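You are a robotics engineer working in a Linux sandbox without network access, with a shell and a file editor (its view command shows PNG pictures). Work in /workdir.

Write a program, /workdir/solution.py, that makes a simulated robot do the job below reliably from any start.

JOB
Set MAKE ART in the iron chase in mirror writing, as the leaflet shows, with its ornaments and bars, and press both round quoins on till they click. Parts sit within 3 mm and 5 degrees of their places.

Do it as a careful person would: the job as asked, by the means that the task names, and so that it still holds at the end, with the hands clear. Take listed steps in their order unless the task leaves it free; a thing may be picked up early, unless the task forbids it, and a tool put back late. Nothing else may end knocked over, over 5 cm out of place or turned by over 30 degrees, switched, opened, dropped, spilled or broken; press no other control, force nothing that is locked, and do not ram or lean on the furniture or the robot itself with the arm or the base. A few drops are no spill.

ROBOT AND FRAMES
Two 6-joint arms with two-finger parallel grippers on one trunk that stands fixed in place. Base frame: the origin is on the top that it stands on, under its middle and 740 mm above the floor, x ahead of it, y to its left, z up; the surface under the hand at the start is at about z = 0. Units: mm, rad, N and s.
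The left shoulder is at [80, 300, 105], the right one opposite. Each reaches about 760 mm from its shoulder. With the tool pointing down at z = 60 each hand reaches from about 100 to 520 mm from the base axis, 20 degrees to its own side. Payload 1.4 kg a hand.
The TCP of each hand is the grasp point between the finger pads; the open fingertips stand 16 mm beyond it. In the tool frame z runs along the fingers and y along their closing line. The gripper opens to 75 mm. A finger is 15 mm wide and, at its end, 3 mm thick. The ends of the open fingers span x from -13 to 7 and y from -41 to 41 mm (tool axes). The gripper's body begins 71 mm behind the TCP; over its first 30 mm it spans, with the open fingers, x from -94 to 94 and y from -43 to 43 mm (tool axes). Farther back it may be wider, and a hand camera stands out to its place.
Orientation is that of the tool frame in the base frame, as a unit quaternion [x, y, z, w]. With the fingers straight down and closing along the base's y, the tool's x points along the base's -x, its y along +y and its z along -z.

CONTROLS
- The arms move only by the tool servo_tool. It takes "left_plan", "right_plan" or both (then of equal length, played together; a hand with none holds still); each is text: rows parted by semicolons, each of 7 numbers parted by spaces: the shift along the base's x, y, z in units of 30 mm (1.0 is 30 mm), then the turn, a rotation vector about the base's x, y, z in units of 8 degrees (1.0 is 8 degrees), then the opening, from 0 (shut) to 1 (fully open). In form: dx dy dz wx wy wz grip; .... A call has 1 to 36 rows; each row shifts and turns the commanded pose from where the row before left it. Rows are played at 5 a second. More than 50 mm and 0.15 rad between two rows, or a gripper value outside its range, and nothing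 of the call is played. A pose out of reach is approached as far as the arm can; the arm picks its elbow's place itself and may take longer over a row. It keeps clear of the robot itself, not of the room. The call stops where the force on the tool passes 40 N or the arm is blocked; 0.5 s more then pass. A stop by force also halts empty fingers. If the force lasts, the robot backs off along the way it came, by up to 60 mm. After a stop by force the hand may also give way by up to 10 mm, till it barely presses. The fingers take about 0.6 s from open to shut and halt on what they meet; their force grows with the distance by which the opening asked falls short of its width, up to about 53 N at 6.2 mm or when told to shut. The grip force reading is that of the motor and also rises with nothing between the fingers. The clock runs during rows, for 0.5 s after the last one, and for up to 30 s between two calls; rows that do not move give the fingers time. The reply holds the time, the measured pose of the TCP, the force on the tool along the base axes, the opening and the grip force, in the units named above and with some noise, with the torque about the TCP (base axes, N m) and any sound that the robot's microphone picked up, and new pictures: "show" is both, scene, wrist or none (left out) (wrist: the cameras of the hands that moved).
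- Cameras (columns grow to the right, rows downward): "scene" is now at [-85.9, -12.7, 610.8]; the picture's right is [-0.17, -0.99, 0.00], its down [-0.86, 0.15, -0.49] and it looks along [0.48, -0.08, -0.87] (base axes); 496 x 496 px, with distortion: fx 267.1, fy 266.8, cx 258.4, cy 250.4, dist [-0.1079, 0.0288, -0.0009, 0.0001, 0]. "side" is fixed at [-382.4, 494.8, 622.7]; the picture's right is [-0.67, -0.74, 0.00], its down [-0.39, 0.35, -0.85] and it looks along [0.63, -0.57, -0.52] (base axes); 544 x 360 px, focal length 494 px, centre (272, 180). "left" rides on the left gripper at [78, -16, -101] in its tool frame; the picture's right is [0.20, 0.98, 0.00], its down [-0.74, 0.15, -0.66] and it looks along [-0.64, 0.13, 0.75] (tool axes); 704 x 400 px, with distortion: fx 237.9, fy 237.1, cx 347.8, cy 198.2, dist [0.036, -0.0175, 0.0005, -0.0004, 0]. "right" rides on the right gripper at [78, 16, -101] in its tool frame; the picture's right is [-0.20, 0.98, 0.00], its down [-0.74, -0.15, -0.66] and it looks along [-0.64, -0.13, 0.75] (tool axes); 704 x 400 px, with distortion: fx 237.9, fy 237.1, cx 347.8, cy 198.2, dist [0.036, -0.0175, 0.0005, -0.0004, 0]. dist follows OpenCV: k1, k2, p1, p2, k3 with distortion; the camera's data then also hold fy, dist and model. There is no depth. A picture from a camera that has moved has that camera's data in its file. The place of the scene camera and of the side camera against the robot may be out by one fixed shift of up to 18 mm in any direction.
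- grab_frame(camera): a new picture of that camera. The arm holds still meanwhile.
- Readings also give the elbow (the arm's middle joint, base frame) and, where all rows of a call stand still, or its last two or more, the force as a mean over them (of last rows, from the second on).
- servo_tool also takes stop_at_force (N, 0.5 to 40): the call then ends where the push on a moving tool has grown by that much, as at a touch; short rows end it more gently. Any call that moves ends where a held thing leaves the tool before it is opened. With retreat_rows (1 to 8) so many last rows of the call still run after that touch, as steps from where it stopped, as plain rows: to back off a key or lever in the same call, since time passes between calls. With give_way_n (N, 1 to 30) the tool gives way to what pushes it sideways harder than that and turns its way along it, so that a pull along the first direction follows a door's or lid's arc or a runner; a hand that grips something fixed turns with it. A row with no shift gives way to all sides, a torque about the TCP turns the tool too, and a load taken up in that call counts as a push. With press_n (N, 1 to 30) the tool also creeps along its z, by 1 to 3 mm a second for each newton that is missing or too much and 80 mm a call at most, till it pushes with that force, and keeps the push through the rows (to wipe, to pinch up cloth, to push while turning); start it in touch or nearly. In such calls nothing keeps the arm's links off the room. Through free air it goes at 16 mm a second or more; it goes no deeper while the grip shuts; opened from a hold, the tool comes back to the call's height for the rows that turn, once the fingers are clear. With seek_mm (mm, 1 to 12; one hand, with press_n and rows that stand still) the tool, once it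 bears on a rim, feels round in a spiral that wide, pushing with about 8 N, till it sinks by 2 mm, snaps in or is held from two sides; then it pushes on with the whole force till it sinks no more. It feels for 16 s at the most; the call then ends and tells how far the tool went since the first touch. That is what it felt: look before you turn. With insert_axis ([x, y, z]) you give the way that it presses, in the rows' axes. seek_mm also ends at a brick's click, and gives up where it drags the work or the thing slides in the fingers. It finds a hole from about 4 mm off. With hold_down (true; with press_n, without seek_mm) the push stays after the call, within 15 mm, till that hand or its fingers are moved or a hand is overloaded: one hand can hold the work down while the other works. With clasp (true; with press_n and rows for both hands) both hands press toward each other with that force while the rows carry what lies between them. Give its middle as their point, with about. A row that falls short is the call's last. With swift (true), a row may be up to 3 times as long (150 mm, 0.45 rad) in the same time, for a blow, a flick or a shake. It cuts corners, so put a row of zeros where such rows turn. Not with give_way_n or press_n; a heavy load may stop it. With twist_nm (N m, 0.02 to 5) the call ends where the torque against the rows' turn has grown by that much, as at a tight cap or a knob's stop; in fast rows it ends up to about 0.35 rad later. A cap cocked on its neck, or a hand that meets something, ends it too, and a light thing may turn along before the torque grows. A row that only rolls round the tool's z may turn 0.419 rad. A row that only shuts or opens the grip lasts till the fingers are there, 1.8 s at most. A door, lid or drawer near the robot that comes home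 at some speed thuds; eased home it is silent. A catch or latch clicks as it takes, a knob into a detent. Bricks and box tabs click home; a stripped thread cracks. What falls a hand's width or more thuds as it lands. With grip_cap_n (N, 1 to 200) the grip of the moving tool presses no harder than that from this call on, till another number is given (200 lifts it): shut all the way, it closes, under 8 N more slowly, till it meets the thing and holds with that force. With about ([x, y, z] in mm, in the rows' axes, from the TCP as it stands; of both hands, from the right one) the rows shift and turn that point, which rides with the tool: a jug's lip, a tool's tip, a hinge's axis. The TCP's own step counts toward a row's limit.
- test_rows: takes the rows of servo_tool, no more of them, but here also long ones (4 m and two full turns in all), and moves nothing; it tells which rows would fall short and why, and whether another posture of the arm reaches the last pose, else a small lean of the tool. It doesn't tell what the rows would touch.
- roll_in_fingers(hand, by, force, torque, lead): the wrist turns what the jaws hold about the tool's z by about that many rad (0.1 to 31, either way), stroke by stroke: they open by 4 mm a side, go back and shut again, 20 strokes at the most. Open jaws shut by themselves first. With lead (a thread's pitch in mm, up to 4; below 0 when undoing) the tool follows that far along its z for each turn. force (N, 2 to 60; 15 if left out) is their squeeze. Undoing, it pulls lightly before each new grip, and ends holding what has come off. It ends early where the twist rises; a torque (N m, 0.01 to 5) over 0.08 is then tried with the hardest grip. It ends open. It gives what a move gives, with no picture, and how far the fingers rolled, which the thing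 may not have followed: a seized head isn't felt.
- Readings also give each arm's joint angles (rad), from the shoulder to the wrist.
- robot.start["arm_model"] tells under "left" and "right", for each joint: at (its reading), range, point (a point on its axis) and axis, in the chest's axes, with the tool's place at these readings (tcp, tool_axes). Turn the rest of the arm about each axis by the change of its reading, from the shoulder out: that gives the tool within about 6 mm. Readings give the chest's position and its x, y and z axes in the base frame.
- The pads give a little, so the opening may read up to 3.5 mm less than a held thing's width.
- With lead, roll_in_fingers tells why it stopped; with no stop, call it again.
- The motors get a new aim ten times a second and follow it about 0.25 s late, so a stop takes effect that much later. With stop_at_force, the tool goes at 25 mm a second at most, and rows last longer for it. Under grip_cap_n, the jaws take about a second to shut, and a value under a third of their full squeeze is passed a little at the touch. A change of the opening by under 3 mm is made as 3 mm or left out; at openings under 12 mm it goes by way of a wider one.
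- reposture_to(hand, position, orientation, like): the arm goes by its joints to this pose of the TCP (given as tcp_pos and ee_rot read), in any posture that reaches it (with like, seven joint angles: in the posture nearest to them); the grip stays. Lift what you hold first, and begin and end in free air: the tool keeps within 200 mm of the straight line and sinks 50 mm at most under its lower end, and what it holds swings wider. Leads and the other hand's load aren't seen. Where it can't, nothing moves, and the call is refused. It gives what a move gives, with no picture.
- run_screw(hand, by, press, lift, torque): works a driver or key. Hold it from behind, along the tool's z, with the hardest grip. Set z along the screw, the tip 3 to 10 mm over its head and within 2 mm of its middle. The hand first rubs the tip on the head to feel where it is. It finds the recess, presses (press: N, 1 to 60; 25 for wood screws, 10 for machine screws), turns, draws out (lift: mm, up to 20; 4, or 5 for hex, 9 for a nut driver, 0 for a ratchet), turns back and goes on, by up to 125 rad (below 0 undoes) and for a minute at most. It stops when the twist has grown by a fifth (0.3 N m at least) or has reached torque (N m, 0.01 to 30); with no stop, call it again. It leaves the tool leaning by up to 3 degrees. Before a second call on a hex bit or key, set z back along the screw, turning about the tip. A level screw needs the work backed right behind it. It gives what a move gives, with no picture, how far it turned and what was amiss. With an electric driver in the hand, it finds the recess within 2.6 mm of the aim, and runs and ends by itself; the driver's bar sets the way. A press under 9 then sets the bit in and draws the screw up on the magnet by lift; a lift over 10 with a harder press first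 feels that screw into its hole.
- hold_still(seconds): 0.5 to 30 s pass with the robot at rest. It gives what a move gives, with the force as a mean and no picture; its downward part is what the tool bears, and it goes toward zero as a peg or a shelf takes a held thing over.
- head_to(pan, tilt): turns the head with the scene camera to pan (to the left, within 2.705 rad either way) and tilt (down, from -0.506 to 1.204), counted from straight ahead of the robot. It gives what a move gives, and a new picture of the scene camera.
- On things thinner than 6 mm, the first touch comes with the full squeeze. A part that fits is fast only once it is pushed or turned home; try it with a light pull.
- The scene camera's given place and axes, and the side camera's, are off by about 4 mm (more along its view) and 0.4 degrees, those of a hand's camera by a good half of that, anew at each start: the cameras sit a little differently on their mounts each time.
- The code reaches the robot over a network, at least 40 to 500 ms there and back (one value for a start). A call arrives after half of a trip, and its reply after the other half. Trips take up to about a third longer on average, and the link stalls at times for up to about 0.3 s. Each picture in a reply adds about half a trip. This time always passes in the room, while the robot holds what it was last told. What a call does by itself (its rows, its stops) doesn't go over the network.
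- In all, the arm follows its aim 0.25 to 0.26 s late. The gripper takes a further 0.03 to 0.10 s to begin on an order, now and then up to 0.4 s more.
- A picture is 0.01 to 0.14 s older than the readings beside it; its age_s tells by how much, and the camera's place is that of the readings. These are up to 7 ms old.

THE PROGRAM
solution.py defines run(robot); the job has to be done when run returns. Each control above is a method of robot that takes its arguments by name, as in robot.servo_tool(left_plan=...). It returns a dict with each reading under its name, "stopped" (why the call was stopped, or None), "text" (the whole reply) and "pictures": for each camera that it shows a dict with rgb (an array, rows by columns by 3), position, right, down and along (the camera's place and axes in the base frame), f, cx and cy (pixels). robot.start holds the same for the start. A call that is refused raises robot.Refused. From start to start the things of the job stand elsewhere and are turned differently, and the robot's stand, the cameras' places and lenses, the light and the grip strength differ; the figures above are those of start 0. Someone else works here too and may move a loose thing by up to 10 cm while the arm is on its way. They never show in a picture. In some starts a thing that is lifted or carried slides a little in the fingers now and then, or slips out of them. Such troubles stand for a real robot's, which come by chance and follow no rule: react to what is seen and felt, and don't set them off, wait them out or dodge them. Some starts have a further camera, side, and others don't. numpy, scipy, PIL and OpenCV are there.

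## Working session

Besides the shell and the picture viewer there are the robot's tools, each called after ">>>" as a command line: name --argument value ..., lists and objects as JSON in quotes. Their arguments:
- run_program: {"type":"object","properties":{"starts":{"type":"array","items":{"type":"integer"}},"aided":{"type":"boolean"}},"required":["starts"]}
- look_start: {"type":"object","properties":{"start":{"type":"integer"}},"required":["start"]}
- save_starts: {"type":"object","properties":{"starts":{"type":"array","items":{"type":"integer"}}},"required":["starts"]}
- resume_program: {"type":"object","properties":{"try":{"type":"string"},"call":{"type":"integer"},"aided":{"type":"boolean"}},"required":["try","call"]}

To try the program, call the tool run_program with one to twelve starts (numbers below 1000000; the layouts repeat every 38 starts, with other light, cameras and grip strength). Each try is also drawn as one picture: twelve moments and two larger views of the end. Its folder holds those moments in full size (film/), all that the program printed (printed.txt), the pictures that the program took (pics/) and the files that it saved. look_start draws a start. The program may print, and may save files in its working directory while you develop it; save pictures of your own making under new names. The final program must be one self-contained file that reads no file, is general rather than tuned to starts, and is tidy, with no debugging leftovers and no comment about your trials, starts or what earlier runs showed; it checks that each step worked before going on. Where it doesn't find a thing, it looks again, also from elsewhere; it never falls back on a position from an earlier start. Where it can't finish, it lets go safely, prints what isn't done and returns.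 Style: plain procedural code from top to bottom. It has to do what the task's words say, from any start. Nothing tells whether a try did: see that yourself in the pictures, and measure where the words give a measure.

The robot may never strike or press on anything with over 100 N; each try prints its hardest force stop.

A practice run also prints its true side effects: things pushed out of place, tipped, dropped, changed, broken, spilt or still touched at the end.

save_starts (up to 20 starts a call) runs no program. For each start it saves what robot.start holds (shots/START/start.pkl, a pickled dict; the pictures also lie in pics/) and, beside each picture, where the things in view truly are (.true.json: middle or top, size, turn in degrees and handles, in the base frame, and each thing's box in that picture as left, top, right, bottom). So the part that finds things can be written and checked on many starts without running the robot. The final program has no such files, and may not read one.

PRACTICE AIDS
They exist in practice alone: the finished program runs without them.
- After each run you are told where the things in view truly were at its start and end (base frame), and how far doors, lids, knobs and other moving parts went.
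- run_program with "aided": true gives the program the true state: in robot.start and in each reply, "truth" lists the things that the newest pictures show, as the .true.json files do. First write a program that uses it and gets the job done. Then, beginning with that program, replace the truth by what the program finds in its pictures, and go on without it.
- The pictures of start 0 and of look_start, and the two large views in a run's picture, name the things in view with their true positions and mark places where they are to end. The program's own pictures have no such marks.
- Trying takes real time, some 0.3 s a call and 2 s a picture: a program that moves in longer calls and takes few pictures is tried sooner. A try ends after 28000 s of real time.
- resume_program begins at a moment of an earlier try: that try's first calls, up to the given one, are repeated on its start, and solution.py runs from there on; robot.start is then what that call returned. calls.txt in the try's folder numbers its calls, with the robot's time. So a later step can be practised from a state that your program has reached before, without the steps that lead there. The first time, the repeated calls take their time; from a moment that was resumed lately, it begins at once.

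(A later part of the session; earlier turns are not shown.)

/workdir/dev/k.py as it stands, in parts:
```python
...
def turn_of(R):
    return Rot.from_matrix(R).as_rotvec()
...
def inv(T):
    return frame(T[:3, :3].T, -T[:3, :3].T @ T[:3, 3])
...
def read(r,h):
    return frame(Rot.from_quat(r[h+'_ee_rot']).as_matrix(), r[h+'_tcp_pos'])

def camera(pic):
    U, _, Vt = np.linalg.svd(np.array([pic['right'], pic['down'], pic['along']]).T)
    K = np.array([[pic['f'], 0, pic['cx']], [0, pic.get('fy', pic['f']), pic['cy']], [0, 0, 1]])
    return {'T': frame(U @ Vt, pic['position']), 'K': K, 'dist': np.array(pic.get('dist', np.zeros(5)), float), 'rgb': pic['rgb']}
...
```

```bash
cd /workdir && cat dev/vis0.py && cat dev/a12.py && cat dev/a7.py
```

```text
from k import *
from scipy.ndimage import gaussian_filter1d, maximum_filter1d
def along(a,b,step=3.,trim=1.5):
    a,b=np.array(a,float),np.array(b,float);L=np.linalg.norm(b-a);t=(b-a)/L
    n=max(1,int(round((L-2*trim)/step)))
    s=trim+(L-2*trim)*(np.arange(n)+.5)/n
    return np.c_[a+s[:,None]*t,np.tile(t,(n,1))]
def ring(hx,hy,z): return [(hx,hy,z),(-hx,hy,z),(-hx,-hy,z),(hx,-hy,z)]
def loop(P,step=3.): return np.vstack([along(a,b,step) for a,b in zip(P,P[1:]+P[:1])])
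def hidden(eye,P,boxes):
    out=np.zeros(len(P),bool)
    for T,lo,hi in boxes:
        Ti=inv(T);e=apply(Ti,eye);d=apply(Ti,P)-e
        d[np.abs(d)<1e-9]=1e-9
        a,b=(np.array(lo)+.15-e)/d,(np.array(hi)-.15-e)/d
        t0,t1=np.minimum(a,b).max(1),np.maximum(a,b).min(1)
        out|=(t0<t1)&(t0<.999)&(t1>0)
    return out
def twist(x,c):
    R=rot(x[3:]);return frame(R,x[:3]+c-R@c)
def jac(cam,T,P):
    # d pixel / d twist (object frame, about the origin)
    uv=pixels(cam,apply(T,P));J=[]
    for k in range(6):
        x=np.zeros(6);x[k]=1e-2 if k<3 else 1e-4
        J.append((pixels(cam,apply(T@frame(rot(x[3:]),x[:3]),P))-uv)/x[k])
    return uv,np.stack(J,-1)
def profiles(cam,uv,n,R):
    d=np.arange(-R-3,R+3.01,.5);t=n[:,::-1]*[1,-1]
    if 'img' not in cam: cam['img']=cam['rgb'].astype('f')
    p=0
    for s in (-1.5,-.5,.5,1.5):
        m=(uv[:,None]+d[None,:,None]*n[:,None]+s*t[:,None]).astype('f')
        p=p+cv2.remap(cam['img'],m[...,0],m[...,1],cv2.INTER_CUBIC,borderMode=cv2.BORDER_REPLICATE)/4
    m=uv[:,None]+d[None,:,None]*n[:,None]
    free=cv2.remap(cam['free'],m[...,0].astype('f'),m[...,1].astype('f'),cv2.INTER_NEAREST,borderValue=0)>0
    g=gaussian_filter1d(p,1.6,axis=1,order=1)*2
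    mag=np.linalg.norm(g,axis=2)/(np.linalg.norm(gaussian_filter1d(p,3,axis=1),axis=2)+40)
    return d[6:-6],(mag*free)[:,6:-6],free[:,6:-6]
def fit(cam,T0,model,B,wide=True,seed=0):
    rng=np.random.default_rng(seed)
    u=np.zeros(B.shape[1])
    def at(u):
        x=B@u;return T0@frame(rot(x[3:]),x[:3])
    def look(u,R):
        T=at(u);E,lab=model(inv(T)[:3,3])
        uv,J=jac(cam,T,E[:,:3]);t=pixels(cam,apply(T,E[:,:3]+E[:,3:]))-uv
        n=(t/np.linalg.norm(t,axis=1)[:,None])[:,::-1]*[1,-1]
        H,W=cam['free'].shape
        ok=(apply(T,E[:,:3])[:,2]>20)&(uv>-R/2).all(1)&(uv<[W+R/2,H+R/2]).all(1)
        uv,J,n,E,lab=uv[ok],J[ok],n[ok],E[ok],lab[ok]
        d,mag,free=profiles(cam,uv,n,R)
        return uv,n,np.einsum('ij,ijk->ik',n,J)@B,d,mag,free,E,lab
    for scale in ((1,.4,.15) if wide else ()):
        uv,n,A,d,mag,free,E,lab=look(u,4)
        R=int(np.clip(3*scale*np.percentile(np.linalg.norm(A,axis=1),80),4,60))
        uv,n,A,d,mag,free,E,lab=look(u,R)
        peak=np.where(mag>=maximum_filter1d(mag,5,axis=1),mag,0)
        peak=np.clip((peak-.008)/.04,0,1)
        m,S=np.zeros(len(u)),np.eye(len(u))*scale**2
        for it in range(9):
            X=rng.multivariate_normal(m,S,3000);X[0]=m
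            sig=max(1.,.2*np.sqrt(np.median(np.einsum('ij,jk,ik->i',A,S,A))))
            sc=gaussian_filter1d(peak,2*sig,axis=1)*2*sig*2.507
            sc=np.where(free,np.minimum(sc,1),.3)
            idx=np.clip(np.rint((X@A.T+R)*2).astype(int),0,len(d)-1)
            score=sc[np.arange(len(A)),idx].sum(1)-.5*((X+u)**2).sum(1)
            best=X[np.argsort(-score)[:60]];m=best[:20].mean(0);S=np.cov(best.T)*1.3+1e-8*np.eye(len(u))
        u=u+m
    for R,sig in ((4,1.5),(3,1.),(2,.6),(2,.4),(2,.4)):
        uv,n,A,d,mag,free,E,lab=look(u,R)
        peak=(mag[:,1:-1]>mag[:,:-2])&(mag[:,1:-1]>=mag[:,2:])&free[:,:-2]&free[:,2:]
        sc=np.where(peak,np.minimum(mag[:,1:-1],.08)*np.exp(-.5*(d[1:-1]/R)**2*2),0)
        k=sc.argmax(1)+1;i=np.arange(len(k));a,b,c=mag[i,k-1],mag[i,k],mag[i,k+1]
        r=d[k]+.25*(a-c)/np.minimum(a-2*b+c,-1e-9)
        w0=np.clip((b-.008)/.04,0,1)*(sc.max(1)>0)
        du=np.zeros(len(u))
        for it in range(5):
            e=r-A@du;w=w0/(1+(e/sig)**2)**2/.6**2
            Hs=(A.T*w)@A+np.eye(len(u))
            du=np.linalg.solve(Hs,(A.T*w)@r-u)
        u=u+du
    e=r-A@du;vis=free[:,len(d)//2]
    return dict(T=at(u),u=u,H=Hs,e=e,w=w0,uv=uv,n=n,E=E,lab=lab,r=r,vis=vis,good=((np.abs(e)<1)&(w0>.1)).sum()/max(1,vis.sum()))
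I4=np.eye(4)
def chase_model(ox=102.5,oy=84,ix=88.5,iy=70,h=15,f=3):
    parts=[loop(ring(ox,oy,h)),loop(ring(ox,oy,0)),loop(ring(ix,iy,h)),loop(ring(ix,iy,f))]
    E=np.vstack(parts);lab=np.concatenate([np.full(len(p),i) for i,p in enumerate(parts)])
    boxes=[(I4,(-ox,iy,0),(ox,oy,h)),(I4,(-ox,-oy,0),(ox,-iy,h)),(I4,(ix,-oy,0),(ox,oy,h)),(I4,(-ox,-oy,0),(-ix,oy,h)),(I4,(-ox,-oy,0),(ox,oy,f))]
    def model(eye):
        v=~hidden(eye,E[:,:3],boxes);return E[v],lab[v]
    return model
def draw(cam,res,s=2):
    im=cv2.resize(cam['rgb'][:,:,::-1],None,fx=s,fy=s,interpolation=cv2.INTER_CUBIC)
    for R in res:
      for p,e,w,v in zip(R['uv'],R['e'],R['w'],R['vis']):
        if v: cv2.circle(im,tuple(np.rint((p+.5)*s-.5).astype(int)),1,(0,255,0) if abs(e)<1 and w>.1 else (0,0,255),-1)
    return im
import sys;sys.path.insert(0,'dev')
from vis0 import *
import pickle
np.set_printoptions(suppress=True,linewidth=200,precision=2)
P=pickle.load(open('parts.pkl','rb'))
G={'diamond ornament block':[[(0,15),(-8,0),(0,-15),(8,0)]],
'letter a block':[[(-3.3,18),(-14.5,-18),(-7.3,-18),(-5,-11.3),(5,-11.3),(7.3,-18),(14.5,-18),(3.3,18)],[(0,4.5),(2.8,-4.5),(-2.8,-4.5)]],
'letter e block':[[(12.5,18),(-11.5,18),(-11.5,11.3),(5.5,11.3),(5.5,3.4),(-7.6,3.4),(-7.6,-3.4),(5.5,-3.4),(5.5,-11.3),(-11.5,-11.3),(-11.5,-18),(12.5,-18)]],
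'letter k block':[[(14.5,18),(7.5,18),(7.5,3),(-4.8,18),(-13.3,18),(-3,4.5),(-13.5,-18),(-5.8,-18),(2.2,-3.5),(7.5,-4.5),(7.5,-18),(14.5,-18)]],
'letter m block':[[(-18,18),(-18,-18),(-11,-18),(-11,5),(-3.3,-12.6),(3.3,-12.6),(11,5),(11,-18),(18,-18),(18,18),(7.2,18),(0,-1),(-7.2,18)]],
'letter r block':[[(14,18),(-1.7,18.2),(-7.8,16.5),(-11.7,12.8),(-13.2,7.6),(-11.7,2.2),(-6.4,-2.8),(-13.5,-18),(-5.8,-18),(2,-3.7),(7,-3.7),(7,-18),(14,-18)],[(-5.6,9.2),(-1.7,11.7),(7,11.7),(7,3.2),(-3,3.4),(-5.9,6.1)]],
'letter t block':[[(-13,18),(-13,11.3),(-3.6,11.3),(-3.6,-18),(3.6,-18),(3.6,11.3),(13,11.3),(13,18)]],
'tree ornament block':[[(0,18),(-5.7,2),(-3,1.5),(-8,-11.5),(-2,-12),(-2,-19),(2,-19),(2,-12),(8,-11.5),(3,1.5),(5.7,2)]]}
G={k:[np.array(p,float) for p in v] for k,v in G.items()}
def block_model(w,l,h,top,polys):
    c=ring(w/2,l/2,h);b=ring(w/2,l/2,0)
    parts=[loop(c,2),loop(b,2),np.vstack([along(p,q,2) for p,q in zip(c,b)])]
    E=np.vstack(parts);lab=np.concatenate([np.full(len(p),i) for i,p in enumerate(parts)]);lab=np.c_[lab,0*lab,0*lab]
    GE=[];GL=[];n0=0
    for p in polys:
        for i in range(len(p)):
            a,b=p[i],p[(i+1)%len(p)]
            if np.linalg.norm(a-b)<3.5: continue
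            e=along(np.r_[a,top],np.r_[b,top],2);GE.append(e)
            GL+=[(3+n0+i,3+n0+(i+1)%len(p),np.linalg.norm(x[:2]-a)/np.linalg.norm(a-b)) for x in e]
        n0+=len(p)
    GE=np.vstack(GE);GL=np.array(GL)
    m=np.zeros((300,300),np.uint8);cv2.fillPoly(m,[np.rint((p+30)*5).astype(np.int32) for p in polys],1)
    def model(eye):
        g=GE.copy();facing=(eye[0]-g[:,0])*g[:,4]-(eye[1]-g[:,1])*g[:,3]>0
        g[facing,2]=h
        A=np.vstack([E,g]);L=np.vstack([lab,GL])
        v=~hidden(eye,A[:,:3],[(I4,(-w/2,-l/2,0),(w/2,l/2,h))])
        out=np.c_[A[:,4],-A[:,3]]*np.where(L[:,0]>=3,1.,-1.)[:,None]*1.2
        for z in (h,(h+top)/2,top):
            q=A[:,:2]+out;q=q+(eye[:2]-q)*np.maximum(z-A[:,2:3],0)/(eye[2]-A[:,2:3])
            ij=np.clip(np.rint((q+30)*5).astype(int),0,299);v&=~((m[ij[:,1],ij[:,0]]>0)&(A[:,2]>h-.1))
        return A[v],L[v]
    return model
h=21.;top=23.
for it in range(4):
  tot=[]
  for name,polys in G.items():
    nv=sum(len(p) for p in polys);N=np.zeros((2*nv+2,)*2);b=np.zeros(2*nv+2);gs=[];es=[]
    for o in P:
        if o['name']!=name: continue
        c=dict(o);R=fit(c,o['R']['T'],block_model(*o['size'][:2],h,top,polys),np.diag([1,1,2,.02,.02,.02]),wide=it==0)
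        o['R']=R;gs.append(R['good']);es.append(R['e'][np.abs(R['e'])<1].std())
        E=R['E'];lab=R['lab'];uv,J=jac(c,R['T'],E[:,:3]);A=np.einsum('ij,ijk->ik',R['n'],J)
        D=np.zeros((len(E),2*nv+2))
        for k,(i,j,t) in enumerate(lab):
            if i>=3:
                i=int(i-3);j=int(j-3);D[k,2*i:2*i+2]+=(1-t)*A[k,:2];D[k,2*j:2*j+2]+=t*A[k,:2]
        D[:,-2]=(np.abs(E[:,2]-h)<1e-3)*(lab[:,0]!=2)*A[:,2];D[:,-1]=(np.abs(E[:,2]-top)<1e-3)*A[:,2]
        w=R['w']*(np.abs(R['e'])<2)/(1+(R['e']/.8)**2)
        M=np.c_[A,D];Hh=(M.T*w)@M+np.diag([.01]*3+[100]*3+[0]*D.shape[1]);g=(M.T*w)@R['e']
        Si=np.linalg.inv(Hh[:6,:6]);N+=Hh[6:,6:]-Hh[6:,:6]@Si@Hh[:6,6:];b+=g[6:]-Hh[6:,:6]@Si@g[:6]
    x=np.linalg.solve(N+np.eye(len(b))*1.,b);tot.append(x[-2:])
    x=np.linalg.solve(N[:-2,:-2]+np.eye(len(b)-2)*2.,b[:-2]).reshape(-1,2);k=0
    for p in polys: p+=x[k:k+len(p)];k+=len(p)
    if it==3: print(name,np.mean(gs).round(2),np.mean(es).round(2),[[tuple(v) for v in p.round(1).tolist()] for p in polys])
  print(np.array(tot).T+[[h],[top]])
pickle.dump(P,open('parts2.pkl','wb'))
import sys;sys.path.insert(0,'dev')
from vis0 import *
import pickle,time
np.set_printoptions(suppress=True,linewidth=200,precision=2)
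V=pickle.load(open('views.pkl','rb'))
# shape params: ox oy ix iy h f z0 (ox fixed by prior)
for s in (2,9,18):
 for h in HANDS:
  N=np.zeros((7,7));b=np.zeros(7)
  for o in V:
    if o['s']!=s or o['h']!=h: continue
    R=o['R'];E=R['E'];lab=R['lab'];T=R['T'];c=o
    uv,J=jac(c,T,E[:,:3]);A=np.einsum('ij,ijk->ik',R['n'],J)
    xe=np.abs(E[:,4])>.5
    D=np.zeros((len(E),7))
    D[:,0]=(lab<2)*xe*np.sign(E[:,0])*A[:,0];D[:,1]=(lab<2)*~xe*np.sign(E[:,1])*A[:,1]
    D[:,2]=(lab>=2)*xe*np.sign(E[:,0])*A[:,0];D[:,3]=(lab>=2)*~xe*np.sign(E[:,1])*A[:,1]
    D[:,4]=((lab==0)|(lab==2))*A[:,2];D[:,5]=(lab==3)*A[:,2];D[:,6]=(lab==1)*A[:,2]
    w=R['w']*(np.abs(R['e'])<1.5)
    M=np.c_[A,D];Hh=(M.T*w)@M+np.diag([.01]*3+[100]*3+[0]*7);g=(M.T*w)@R['e']
    Si=np.linalg.inv(Hh[:6,:6]);N+=Hh[6:,6:]-Hh[6:,:6]@Si@Hh[:6,6:];b+=g[6:]-Hh[6:,:6]@Si@g[:6]
  print(s,h,np.linalg.solve(N+np.diag([1e6,0,0,0,1e6,0,0]),b)+[102.5,84,88.5,70,15,3,0])
# kinematic model
from scipy.optimize import least_squares
def grav(h,q):
    T,P,A=chain(h,q)
    cs=[(P[1]+P[2])/2,(P[2]+P[3])/2,P[3],P[4],apply(T,(-40,0,-100))];ms=[1.47,.98,.47,.4,.9];first=[1,2,3,4,5]
    return np.array([sum(np.cross(c-P[j],[0,0,-9.81*m])@A[j] for c,m,f in zip(cs,ms,first) if f>=j) for j in range(6)])/1000
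for s in (2,9,18):
 for h in HANDS:
  O=[o for o in V if o['s']==s and o['h']==h]
  X=[inv(o['read'])@o['cam'] for o in O];X0=frame(Rot.from_matrix([x[:3,:3] for x in X]).mean().as_matrix(),np.mean([x[:3,3] for x in X],0))
  Q=[ik(h,o['cam']@inv(X0)) for o in O];G=[grav(h,q) for q in Q];SG=[np.clip((ik(h,o['cmd'])-q)/.004,-1,1) for o,q in zip(O,Q)]
  print(s,h,'X scatter',np.std([x[:3,3] for x in X],0))
  for mode in range(4):
    def res(p):
        r=[]
        for o,q,g,sg in zip(O,Q,G,SG):
            dq=p[:6]+(mode>0)*p[15:21]*g+(mode>1)*p[21:27]*sg+(mode>2)*(p[27:33]*(q-np.mean(Q,0)))
            T=flat(p[12],p[13],p[14])@fk(h,q+dq)@X0@frame(rot(p[9:12]),p[6:9])
            a=T@inv(X0);b=o['true']@inv(X0)
            r.append(np.r_[b[:3,3]-a[:3,3],150*turn_of(b[:3,:3]@a[:3,:3].T)])
        return np.r_[np.ravel(r),.5*p/np.array([.05]*6+[2]*3+[.005]*3+[.5,.5,.003]+[.02]*6+[.01]*6+[.02]*6)]
    R=least_squares(res,np.zeros(33));p=R.x
    print('  ',mode,R.fun[:-33].reshape(-1,6).std(0),'off',(p[:6]*1e3).round(0),'X',p[6:9].round(1),(p[9:12]*1e3).round(0),*[(p[a:a+6]*1e3).round(1) for a in (15,21,27)[:mode]])
```

View /workdir/start0/pics/000_scene.png

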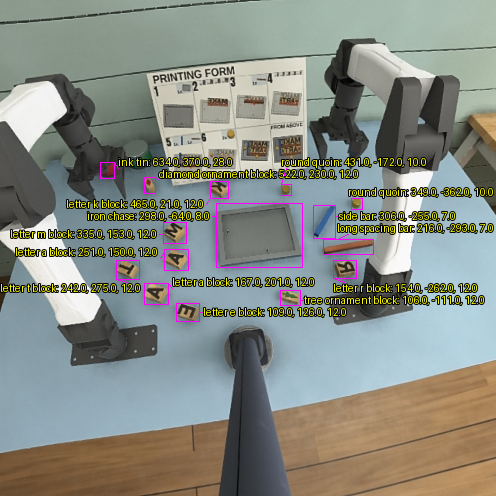

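```bash
cd /workdir && ls v runs/004_start2/pics runs/006_start18/pics | head -120; cat dev/p1.py dev/p3.py; python3 -c "
import pickle
a=pickle.load(open('allt.pkl','rb'))
for t in a[0]: print(t)
"
```

```text
runs/004_start2/pics:
000_left.json
000_left.png
000_right.json
000_right.png
000_scene.json
000_scene.png
000_side.json
000_side.png
001_right.json
001_right.png
008_right.json
008_right.png
010_right.json
010_right.png
011_right.json
011_right.png
012_right.json
012_right.png
014_right.json
014_right.png
015_right.json
015_right.png
017_right.json
017_right.png
018_right.json
018_right.png
020_right.json
020_right.png
022_right.json
022_right.png
025_right.json
025_right.png
026_right.json
026_right.png
029_right.json
029_right.png
033_left.json
033_left.png
035_left.json
035_left.png
037_left.json
037_left.png
040_left.json
040_left.png
041_left.json
041_left.png
044_left.json
044_left.png

runs/006_start18/pics:
000_left.json
000_left.png
000_right.json
000_right.png
000_scene.json
000_scene.png
000_side.json
000_side.png
005_scene.json
005_scene.png
006_left.json
006_left.png
007_side.json
007_side.png
008_scene.json
008_scene.png
009_left.json
009_left.png
010_side.json
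010_side.png
011_scene.json
011_scene.png
012_left.json
012_left.png
013_side.json
013_side.png
014_scene.json
014_scene.png
015_left.json
015_left.png
016_side.json
016_side.png
017_scene.json
017_scene.png
018_left.json
018_left.png
019_side.json
019_side.png
020_scene.json
020_scene.png
021_left.json
021_left.png
022_side.json
022_side.png
023_scene.json
023_scene.png
024_left.json
024_left.png
025_side.json
025_side.png
026_scene.json
026_scene.png
027_left.json
027_left.png
028_side.json
028_side.png
029_scene.json
029_scene.png
030_left.json
030_left.png
031_side.json
031_side.png
032_scene.json
032_scene.png
033_left.json
033_left.png
034_side.json
034_side.png
035_scene.json

def run(robot):
    begin(robot)
    rng=np.random.default_rng(1)
    ch=[t for t in robot.start['truth'] if t['name']=='iron chase'][0]
    c=np.array(ch['centre'],float)
    for h in HANDS: go(h,park(h),show='scene')
    for h in HANDS:
        n=0
        for k in range(3000):
            yaw=rng.uniform(-np.pi,np.pi); z=rng.uniform(50,120)
            p=c*[1,1,0]+[rng.uniform(-40,40),rng.uniform(-40,40),z]+rot([0,0,yaw])@[rng.uniform(-10,50),0,0]
            T=tool(p,yaw,rng.uniform(-.2,.3),rng.uniform(-.2,.2))
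            if margin(ik(h,T))<.03 or p[0]>420: continue
            q0,q1=ik(h,S[h]),ik(h,T)
            if min(fk(h,q0+(q1-q0)*t)[2,3] for t in np.linspace(0,1,9))<49: continue
            go(h,T,show='wrist',tag='view')
            if n%3==0:
                T=frame(p=rng.normal(0,5,3)*[1,1,0]+[0,0,3])@T
                if margin(ik(h,T))>.01: go(h,T,show='wrist',tag='view')
            n+=1
            if n==24:break
        s=1 if h=='left' else -1
        go(h,tool([300,s*200,100],-s*.4))
        for g in (1,.8,.6,.4,.2,0,.3,1): go(h,S[h],g,show='wrist',tag='finger',still=5)
        q=ik(h,tool([300,s*200,70],-s*.4))
        for k in range(36):
            d=np.ones(6)*.005*(k%18 if k%18<9 else 18-k%18)*(1 if k<18 else -1)*[1,1,-1,1,1,1]
            go(h,fk(h,q+d),tag='step')
        for k in range(30):
            go(h,fk(h,q+rng.normal(0,.025,6)),tag='rnd')
        go(h,park(h))
    save()

def run(robot):
    begin(robot)
    rng=np.random.default_rng(1)
    things={}
    for t in robot.start['truth']: things[t['name'],tuple(t['centre'])]=t
    for h in HANDS: r=go(h,park(h),show='scene')
    for t in r['truth']: things[t['name'],tuple(t['centre'])]=t
    last=None
    for t in sorted(things.values(),key=lambda t:t['centre'][1]):
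        if t['name'] in('iron chase','leaflet','ink tin'):continue
        c=np.array(t['centre']);h='left' if c[1]>0 else 'right'
        if c[0]>470 or np.hypot(*c[:2])<170: continue
        if last and last!=h: go(last,park(last))
        last=h;n=0
        for k in range(300):
            yaw=rng.uniform(-np.pi,np.pi); z=rng.uniform(50,75)
            p=c*[1,1,0]+[0,0,z]+rot([0,0,yaw])@[rng.uniform(0,45),rng.uniform(-15,15),0]
            T=tool(p,yaw,rng.uniform(-.1,.1),rng.uniform(-.1,.1))
            if margin(ik(h,T))<.03 or p[0]>470 or np.hypot(*(p-BASE[h])[:2])<170: continue
            q0,q1=ik(h,S[h]),ik(h,T)
            if min(fk(h,q0+(q1-q0)*t)[2,3] for t in np.linspace(0,1,9))<49:
                go(h,frame(p=(0,0,20))@S[h]) if margin(ik(h,frame(p=(0,0,20))@S[h]))>0 and S[h][2,3]<100 else 0
                continue
            go(h,T,show='wrist',tag='part:'+t['name'])
            n+=1
            if n==5:break
    save()
{'name': 'iron chase', 'centre': [298.0, -64.0, 8.0], 'size': [205.0, 168.0, 15.0], 'yaw': -91.0, 'tilt': 0, 'foot_top_z': [0.0, 15.0], 'box': [-30, -49, 31, 49]}
{'name': 'letter m block', 'centre': [335.0, 153.0, 12.0], 'size': [40.0, 42.0, 23.0], 'yaw': -42.0, 'tilt': 0, 'foot_top_z': [0.0, 23.0], 'box': [92, -72, 211, 27]}
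{'name': 'letter a block', 'centre': [251.0, 150.0, 12.0], 'size': [34.0, 42.0, 23.0], 'yaw': -35.0, 'tilt': 0, 'foot_top_z': [0.0, 23.0]}
{'name': 'letter k block', 'centre': [465.0, 21.0, 12.0], 'size': [33.0, 42.0, 23.0], 'yaw': -44.0, 'tilt': 0, 'foot_top_z': [0.0, 23.0], 'box': [-15, 82, 72, 151]}
{'name': 'letter e block', 'centre': [109.0, 126.0, 12.0], 'size': [28.0, 42.0, 23.0], 'yaw': -25.0, 'tilt': 0, 'foot_top_z': [0.0, 23.0]}
{'name': 'diamond ornament block', 'centre': [522.0, 230.0, 12.0], 'size': [20.0, 42.0, 23.0], 'yaw': -71.0, 'tilt': 0, 'foot_top_z': [0.0, 23.0], 'box': [271, 204, 282, 230]}
{'name': 'letter a block', 'centre': [167.0, 201.0, 12.0], 'size': [34.0, 42.0, 23.0], 'yaw': -27.0, 'tilt': 0, 'foot_top_z': [0.0, 23.0]}
{'name': 'letter r block', 'centre': [154.0, -262.0, 12.0], 'size': [32.0, 42.0, 23.0], 'yaw': -179.0, 'tilt': 0, 'foot_top_z': [0.0, 23.0]}
{'name': 'letter t block', 'centre': [242.0, 275.0, 12.0], 'size': [30.0, 42.0, 23.0], 'yaw': 150.0, 'tilt': 0, 'foot_top_z': [0.0, 23.0]}
{'name': 'tree ornament block', 'centre': [106.0, -111.0, 12.0], 'size': [20.0, 42.0, 23.0], 'yaw': 153.0, 'tilt': 0, 'foot_top_z': [0.0, 23.0]}
{'name': 'long spacing bar', 'centre': [216.0, -293.0, 7.0], 'size': [136.0, 14.0, 14.0], 'yaw': -89.0, 'tilt': 0, 'foot_top_z': [0.0, 14.0]}
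{'name': 'long spacing bar', 'centre': [238.0, -444.0, 7.0], 'size': [136.0, 14.0, 14.0], 'yaw': -18.0, 'tilt': 0, 'foot_top_z': [0.0, 14.0]}
{'name': 'side bar', 'centre': [306.0, -255.0, 7.0], 'size': [110.0, 14.0, 14.0], 'yaw': -41.0, 'tilt': 0, 'foot_top_z': [0.0, 14.0]}
{'name': 'round quoin', 'centre': [349.0, -362.0, 10.0], 'size': [26.0, 26.0, 19.0], 'yaw': 40.0, 'tilt': 0, 'foot_top_z': [0.0, 19.0]}
{'name': 'round quoin', 'centre': [431.0, -172.0, 10.0], 'size': [26.0, 26.0, 19.0], 'yaw': 85.0, 'tilt': 0, 'foot_top_z': [0.0, 19.0]}
{'name': 'ink tin', 'centre': [634.0, 370.0, 28.0], 'size': [80.0, 80.0, 55.0], 'yaw': 0.0, 'tilt': 0, 'foot_top_z': [0.0, 55.0], 'box': [328, 260, 387, 323]}
```

```bash
cd /workdir && ls v; cat runs/004_start2/calls.txt | head -50; ls runs/004_start2 runs/004_start2/film; cat shots/0/pics/000_scene.true.json | head -c 1500
```

```text
a.png
m0.png
m1.png
m2.png
m3.png
1 1.3 s servo_tool
2 1.9 s test_rows
3 3.4 s servo_tool
4 5.0 s servo_tool
5 6.6 s servo_tool
6 8.1 s servo_tool
7 10.8 s servo_tool
8 12.5 s servo_tool
9 14.2 s servo_tool
10 16.7 s servo_tool
11 20.0 s servo_tool
12 22.5 s servo_tool
13 25.8 s servo_tool
14 28.7 s servo_tool
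15 30.6 s servo_tool
16 32.5 s servo_tool
17 33.8 s servo_tool
18 35.9 s servo_tool
19 37.8 s servo_tool
20 39.8 s servo_tool
21 41.6 s servo_tool
22 43.2 s servo_tool
23 45.4 s servo_tool
24 48.0 s servo_tool
25 50.5 s servo_tool
26 52.4 s servo_tool
27 54.2 s servo_tool
28 55.4 s servo_tool
29 57.6 s servo_tool
30 59.5 s servo_tool
31 61.3 s servo_tool
32 63.2 s servo_tool
33 64.5 s servo_tool
34 66.6 s servo_tool
35 69.5 s servo_tool
runs/004_start2:
calls.txt
film
film.png
log.pkl
pics
printed.txt
solution.py

runs/004_start2/film:
00_0s.png
01_5s.png
02_11s.png
03_22s.png
04_29s.png
05_34s.png
06_40s.png
07_45s.png
08_50s.png
09_63s.png
10_70s.png
11_70s.png
{"time_s": 0.0, "things": [{"name": "iron chase", "centre": [298.0, -64.0, 8.0], "size": [205.0, 168.0, 15.0], "yaw": -91.0, "tilt": 0, "foot_top_z": [0.0, 15.0], "box": [216, 203, 302, 267]}, {"name": "letter m block", "centre": [335.0, 153.0, 12.0], "size": [40.0, 42.0, 23.0], "yaw": -42.0, "tilt": 0, "foot_top_z": [0.0, 23.0], "box": [163, 222, 186, 243]}, {"name": "letter a block", "centre": [251.0, 150.0, 12.0], "size": [34.0, 42.0, 23.0], "yaw": -35.0, "tilt": 0, "foot_top_z": [0.0, 23.0], "box": [164, 249, 188, 270]}, {"name": "letter k block", "centre": [465.0, 21.0, 12.0], "size": [33.0, 42.0, 23.0], "yaw": -44.0, "tilt": 0, "foot_top_z": [0.0, 23.0], "box": [210, 181, 228, 198]}, {"name": "letter e block", "centre": [109.0, 126.0, 12.0], "size": [28.0, 42.0, 23.0], "yaw": -25.0, "tilt": 0, "foot_top_z": [0.0, 23.0], "box": [176, 303, 199, 321]}, {"name": "diamond ornament block", "centre": [522.0, 230.0, 12.0], "size": [20.0, 42.0, 23.0], "yaw": -71.0, "tilt": 0, "foot_top_z": [0.0, 23.0], "box": [144, 177, 155, 193]}, {"name": "letter a block", "centre": [167.0, 201.0, 12.0], "size": [34.0, 42.0, 23.0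], "yaw": -27.0, "tilt": 0, "foot_top_z": [0.0, 23.0], "box": [144, 283, 168, 304]}, {"name": "letter r block", "centre": [154.0, -262.0, 12.0], "size": [32.0, 42.0, 23.0], "yaw": -179.0, "tilt": 0, "foot_top_z": [0.0, 23.0], "box": [333, 260, 356, 278]}, {"name": "letter t block", "centre": [242.0, 275.0, 12.0], "size": [30.0, 42.0, 23.0], "yaw": 150.0, "tilt": 0, "fo
```

```bash
cd /workdir && python3 -c "
import cv2,glob,numpy as np
f=sorted(glob.glob('runs/004_start2/pics/*_right.png'))+sorted(glob.glob('runs/004_start2/pics/*_left.png'))
ims=[cv2.putText(cv2.resize(cv2.imread(x),(352,200)),x[-13:-4],(5,20),0,.6,(0,0,255),2) for x in f]
while len(ims)%5: ims.append(ims[0]*0)
cv2.imwrite('v/a.png',np.vstack([np.hstack(ims[i:i+5]) for i in range(0,len(ims),5)]))
"
```

```text
(no output)
```

View /workdir/v/a.png

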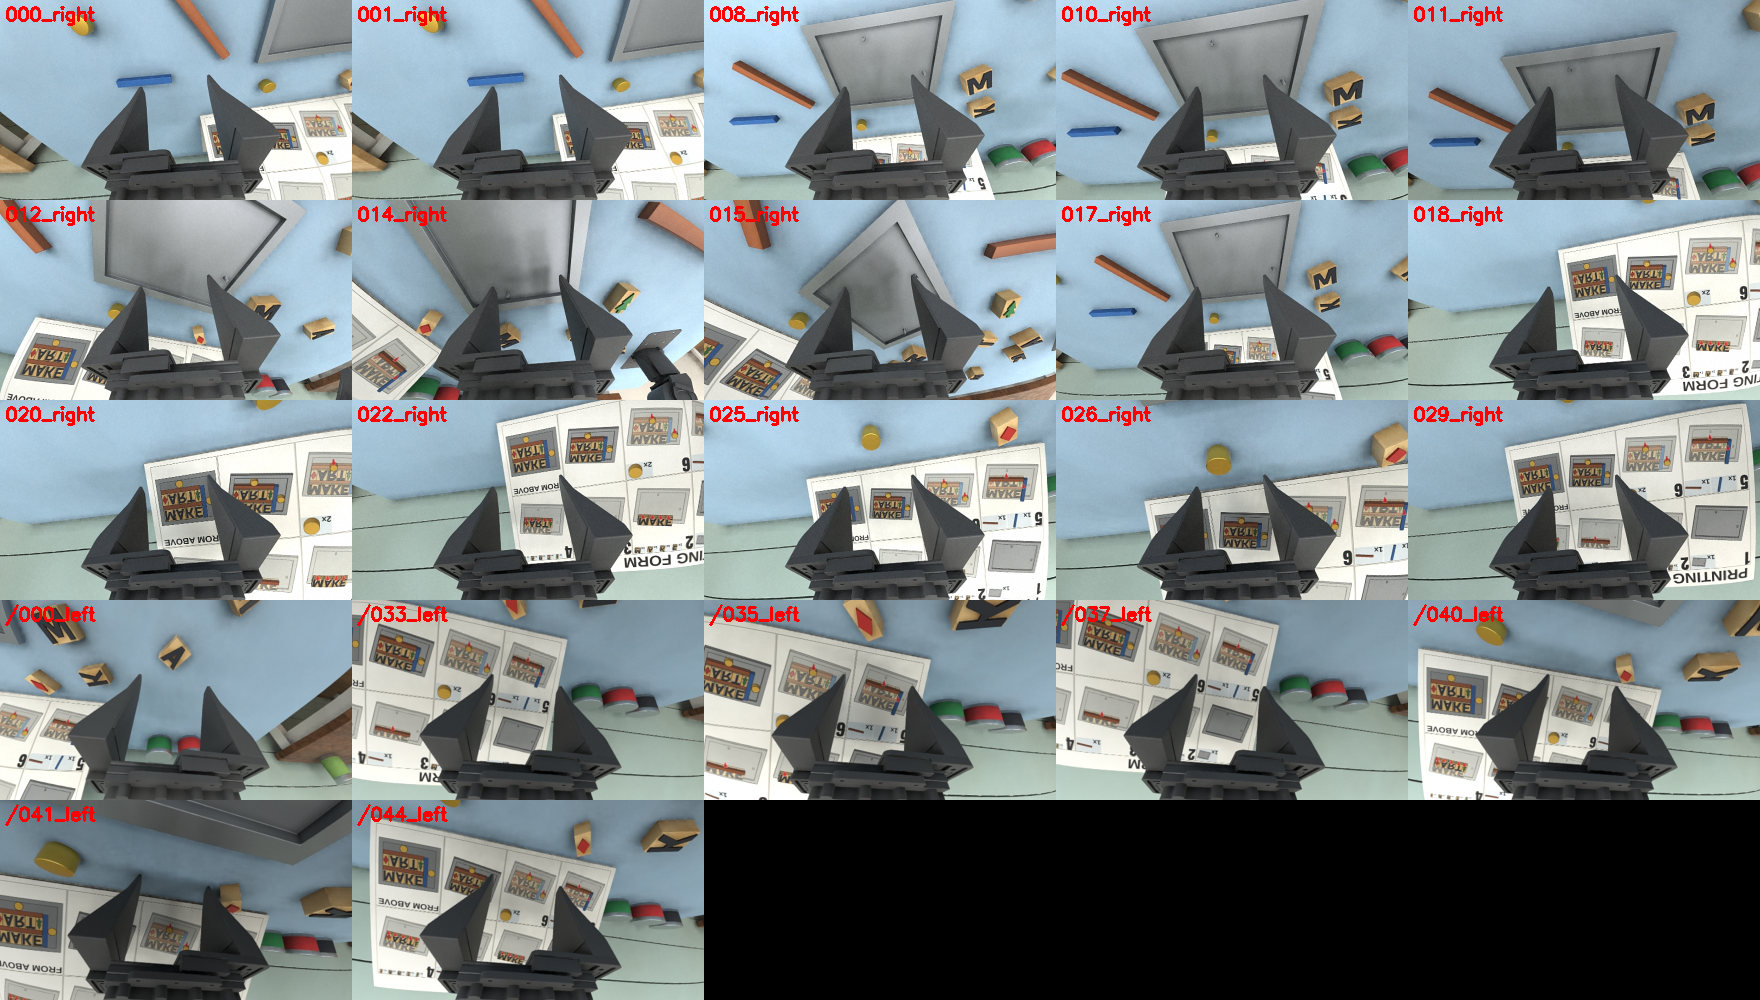

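```bash
cd /workdir && python3 -c "
import cv2,glob,numpy as np
a=cv2.imread('runs/004_start2/pics/022_right.png')[0:200,280:704]
b=cv2.imread('runs/004_start2/pics/020_right.png')[90:290,280:704]
im=np.vstack([cv2.resize(x[::-1,::-1],None,fx=3.5,fy=3.5,interpolation=cv2.INTER_CUBIC) for x in (a,b)])
cv2.imwrite('v/a.png',im)
"
```

```text
(no output)
```

View /workdir/v/a.png

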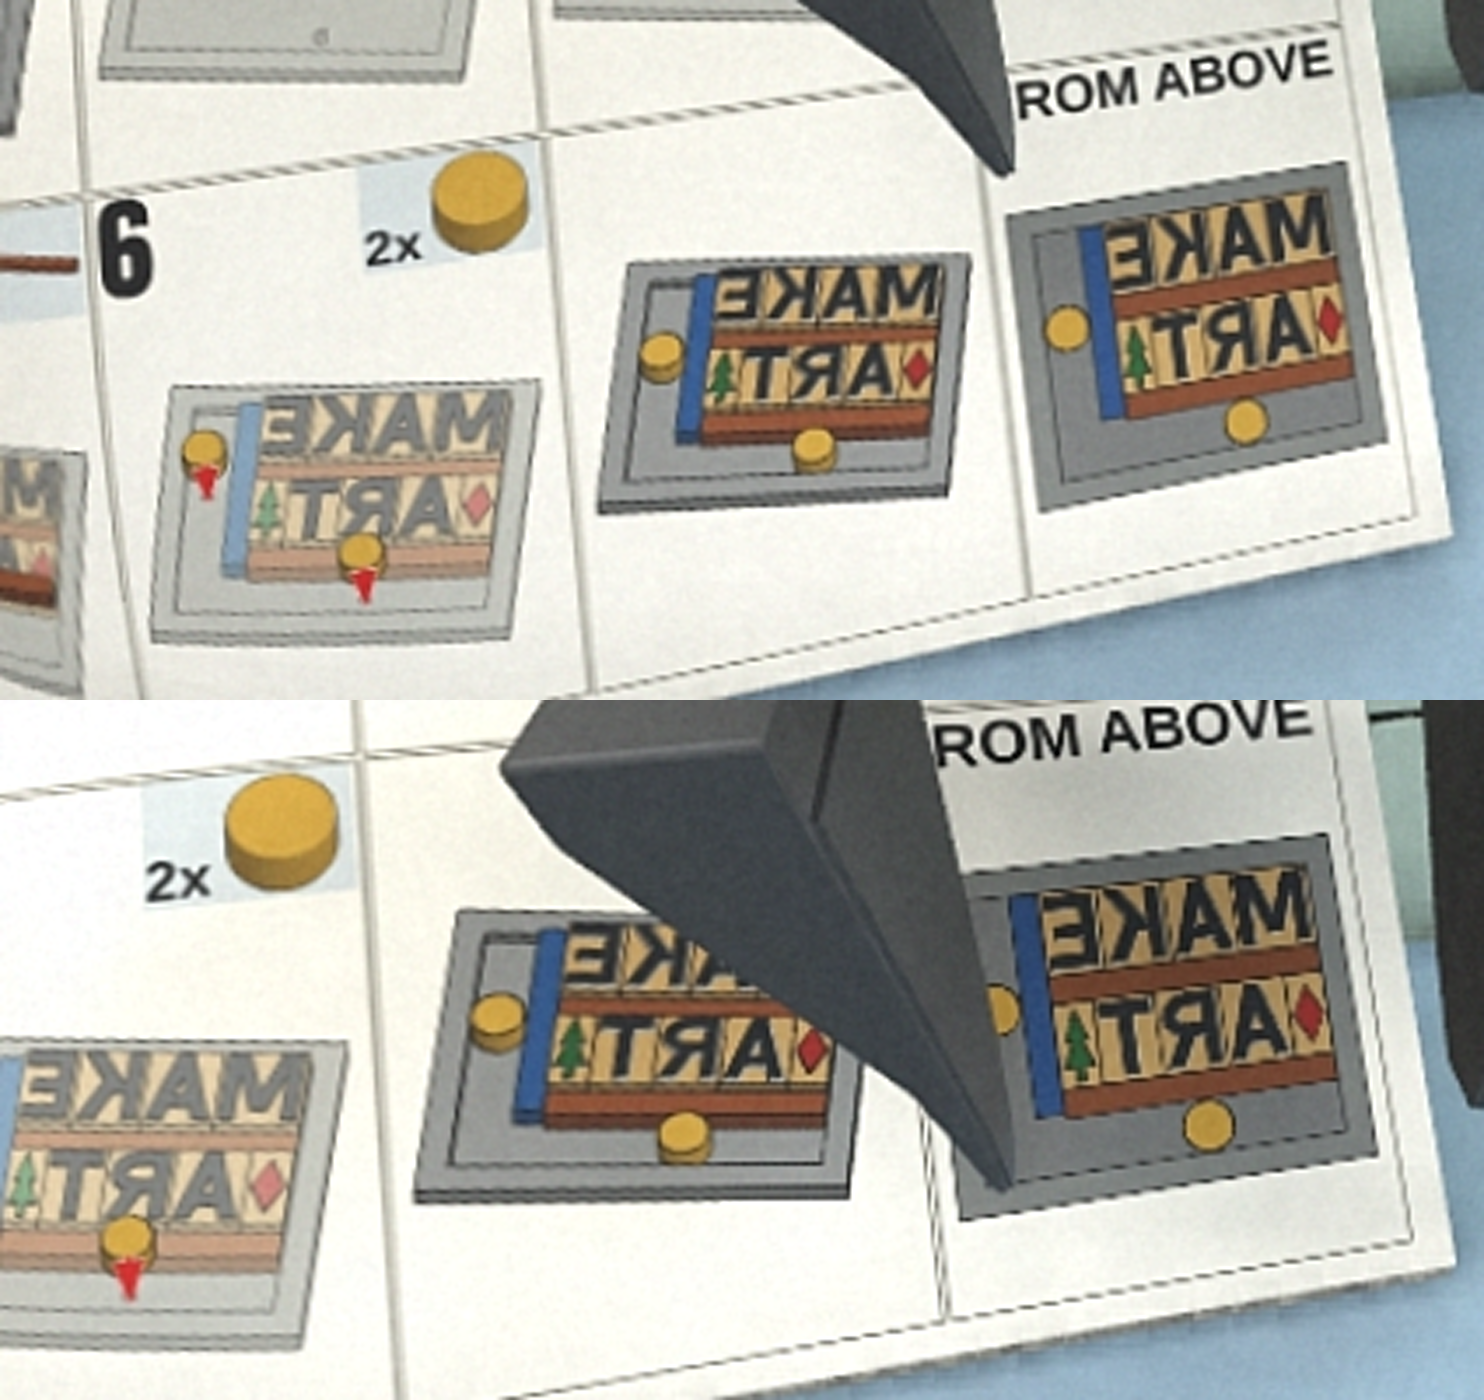

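```bash
cd /workdir && python3 -c "
import pickle,cv2,numpy as np,sys
sys.path.insert(0,'dev')
from k import *
L=pickle.load(open('runs/005_start2/log.pkl','rb'))
F=[(a,r) for t,a,r in L if t=='finger']
ims=[]
for a,r in F:
    h=a[0];p=r['pictures'][h];c=camera(p);X=inv(read(r,h))@c['T']
    print(h,a[2],r[h+'_opening'],X[:3,3].round(2),turn_of(X[:3,:3]).round(4),p['rgb'].shape)
    if h=='right' and a[2] in(1,.4): ims.append(p['rgb'])
def up(im):
    im=(255*(im[130:400,120:600,::-1]/255.)**.55).astype(np.uint8)
    return cv2.resize(im,None,fx=3,fy=3,interpolation=cv2.INTER_CUBIC)
cv2.imwrite('v/a.png',np.vstack([up(i) for i in ims[:2]]))
"
```

```text
left 1 75.0 [  77.45  -15.13 -100.87] [-0.5984 -0.4877  1.3011] (400, 704, 3)
left 0.8 60.0 [  77.7   -15.04 -100.95] [-0.5978 -0.4862  1.302 ] (400, 704, 3)
left 0.6 45.0 [  77.65  -15.28 -100.96] [-0.5987 -0.4849  1.3021] (400, 704, 3)
left 0.4 30.0 [  77.45  -14.94 -101.05] [-0.5972 -0.4862  1.3039] (400, 704, 3)
left 0.2 15.0 [  77.45  -14.94 -101.05] [-0.5975 -0.4859  1.3032] (400, 704, 3)
left 0 0.0 [  77.44  -14.88 -101.05] [-0.5972 -0.4863  1.3044] (400, 704, 3)
left 0.3 22.0 [  77.61  -14.97 -100.8 ] [-0.5973 -0.4881  1.3022] (400, 704, 3)
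left 1 74.9 [  77.73  -14.86 -100.8 ] [-0.5971 -0.4885  1.3033] (400, 704, 3)
right 1 75.0 [  78.42   15.78 -101.3 ] [-0.5139 -0.6285  1.6896] (400, 704, 3)
right 0.8 60.0 [  78.3    16.06 -101.21] [-0.5139 -0.6283  1.6895] (400, 704, 3)
right 0.6 45.0 [  78.53   16.04 -101.3 ] [-0.5141 -0.6284  1.69  ] (400, 704, 3)
right 0.4 30.0 [  78.53   16.04 -101.3 ] [-0.514  -0.6283  1.6902] (400, 704, 3)
right 0.2 15.0 [  78.57   15.95 -101.3 ] [-0.514  -0.6283  1.6902] (400, 704, 3)
right 0 0.0 [  78.47   15.91 -101.3 ] [-0.514  -0.6282  1.6902] (400, 704, 3)
right 0.3 22.0 [  78.43   16.   -101.31] [-0.514  -0.6282  1.6904] (400, 704, 3)
right 1 75.0 [  78.88   16.32 -100.98] [-0.5151 -0.633   1.6889] (400, 704, 3)
```

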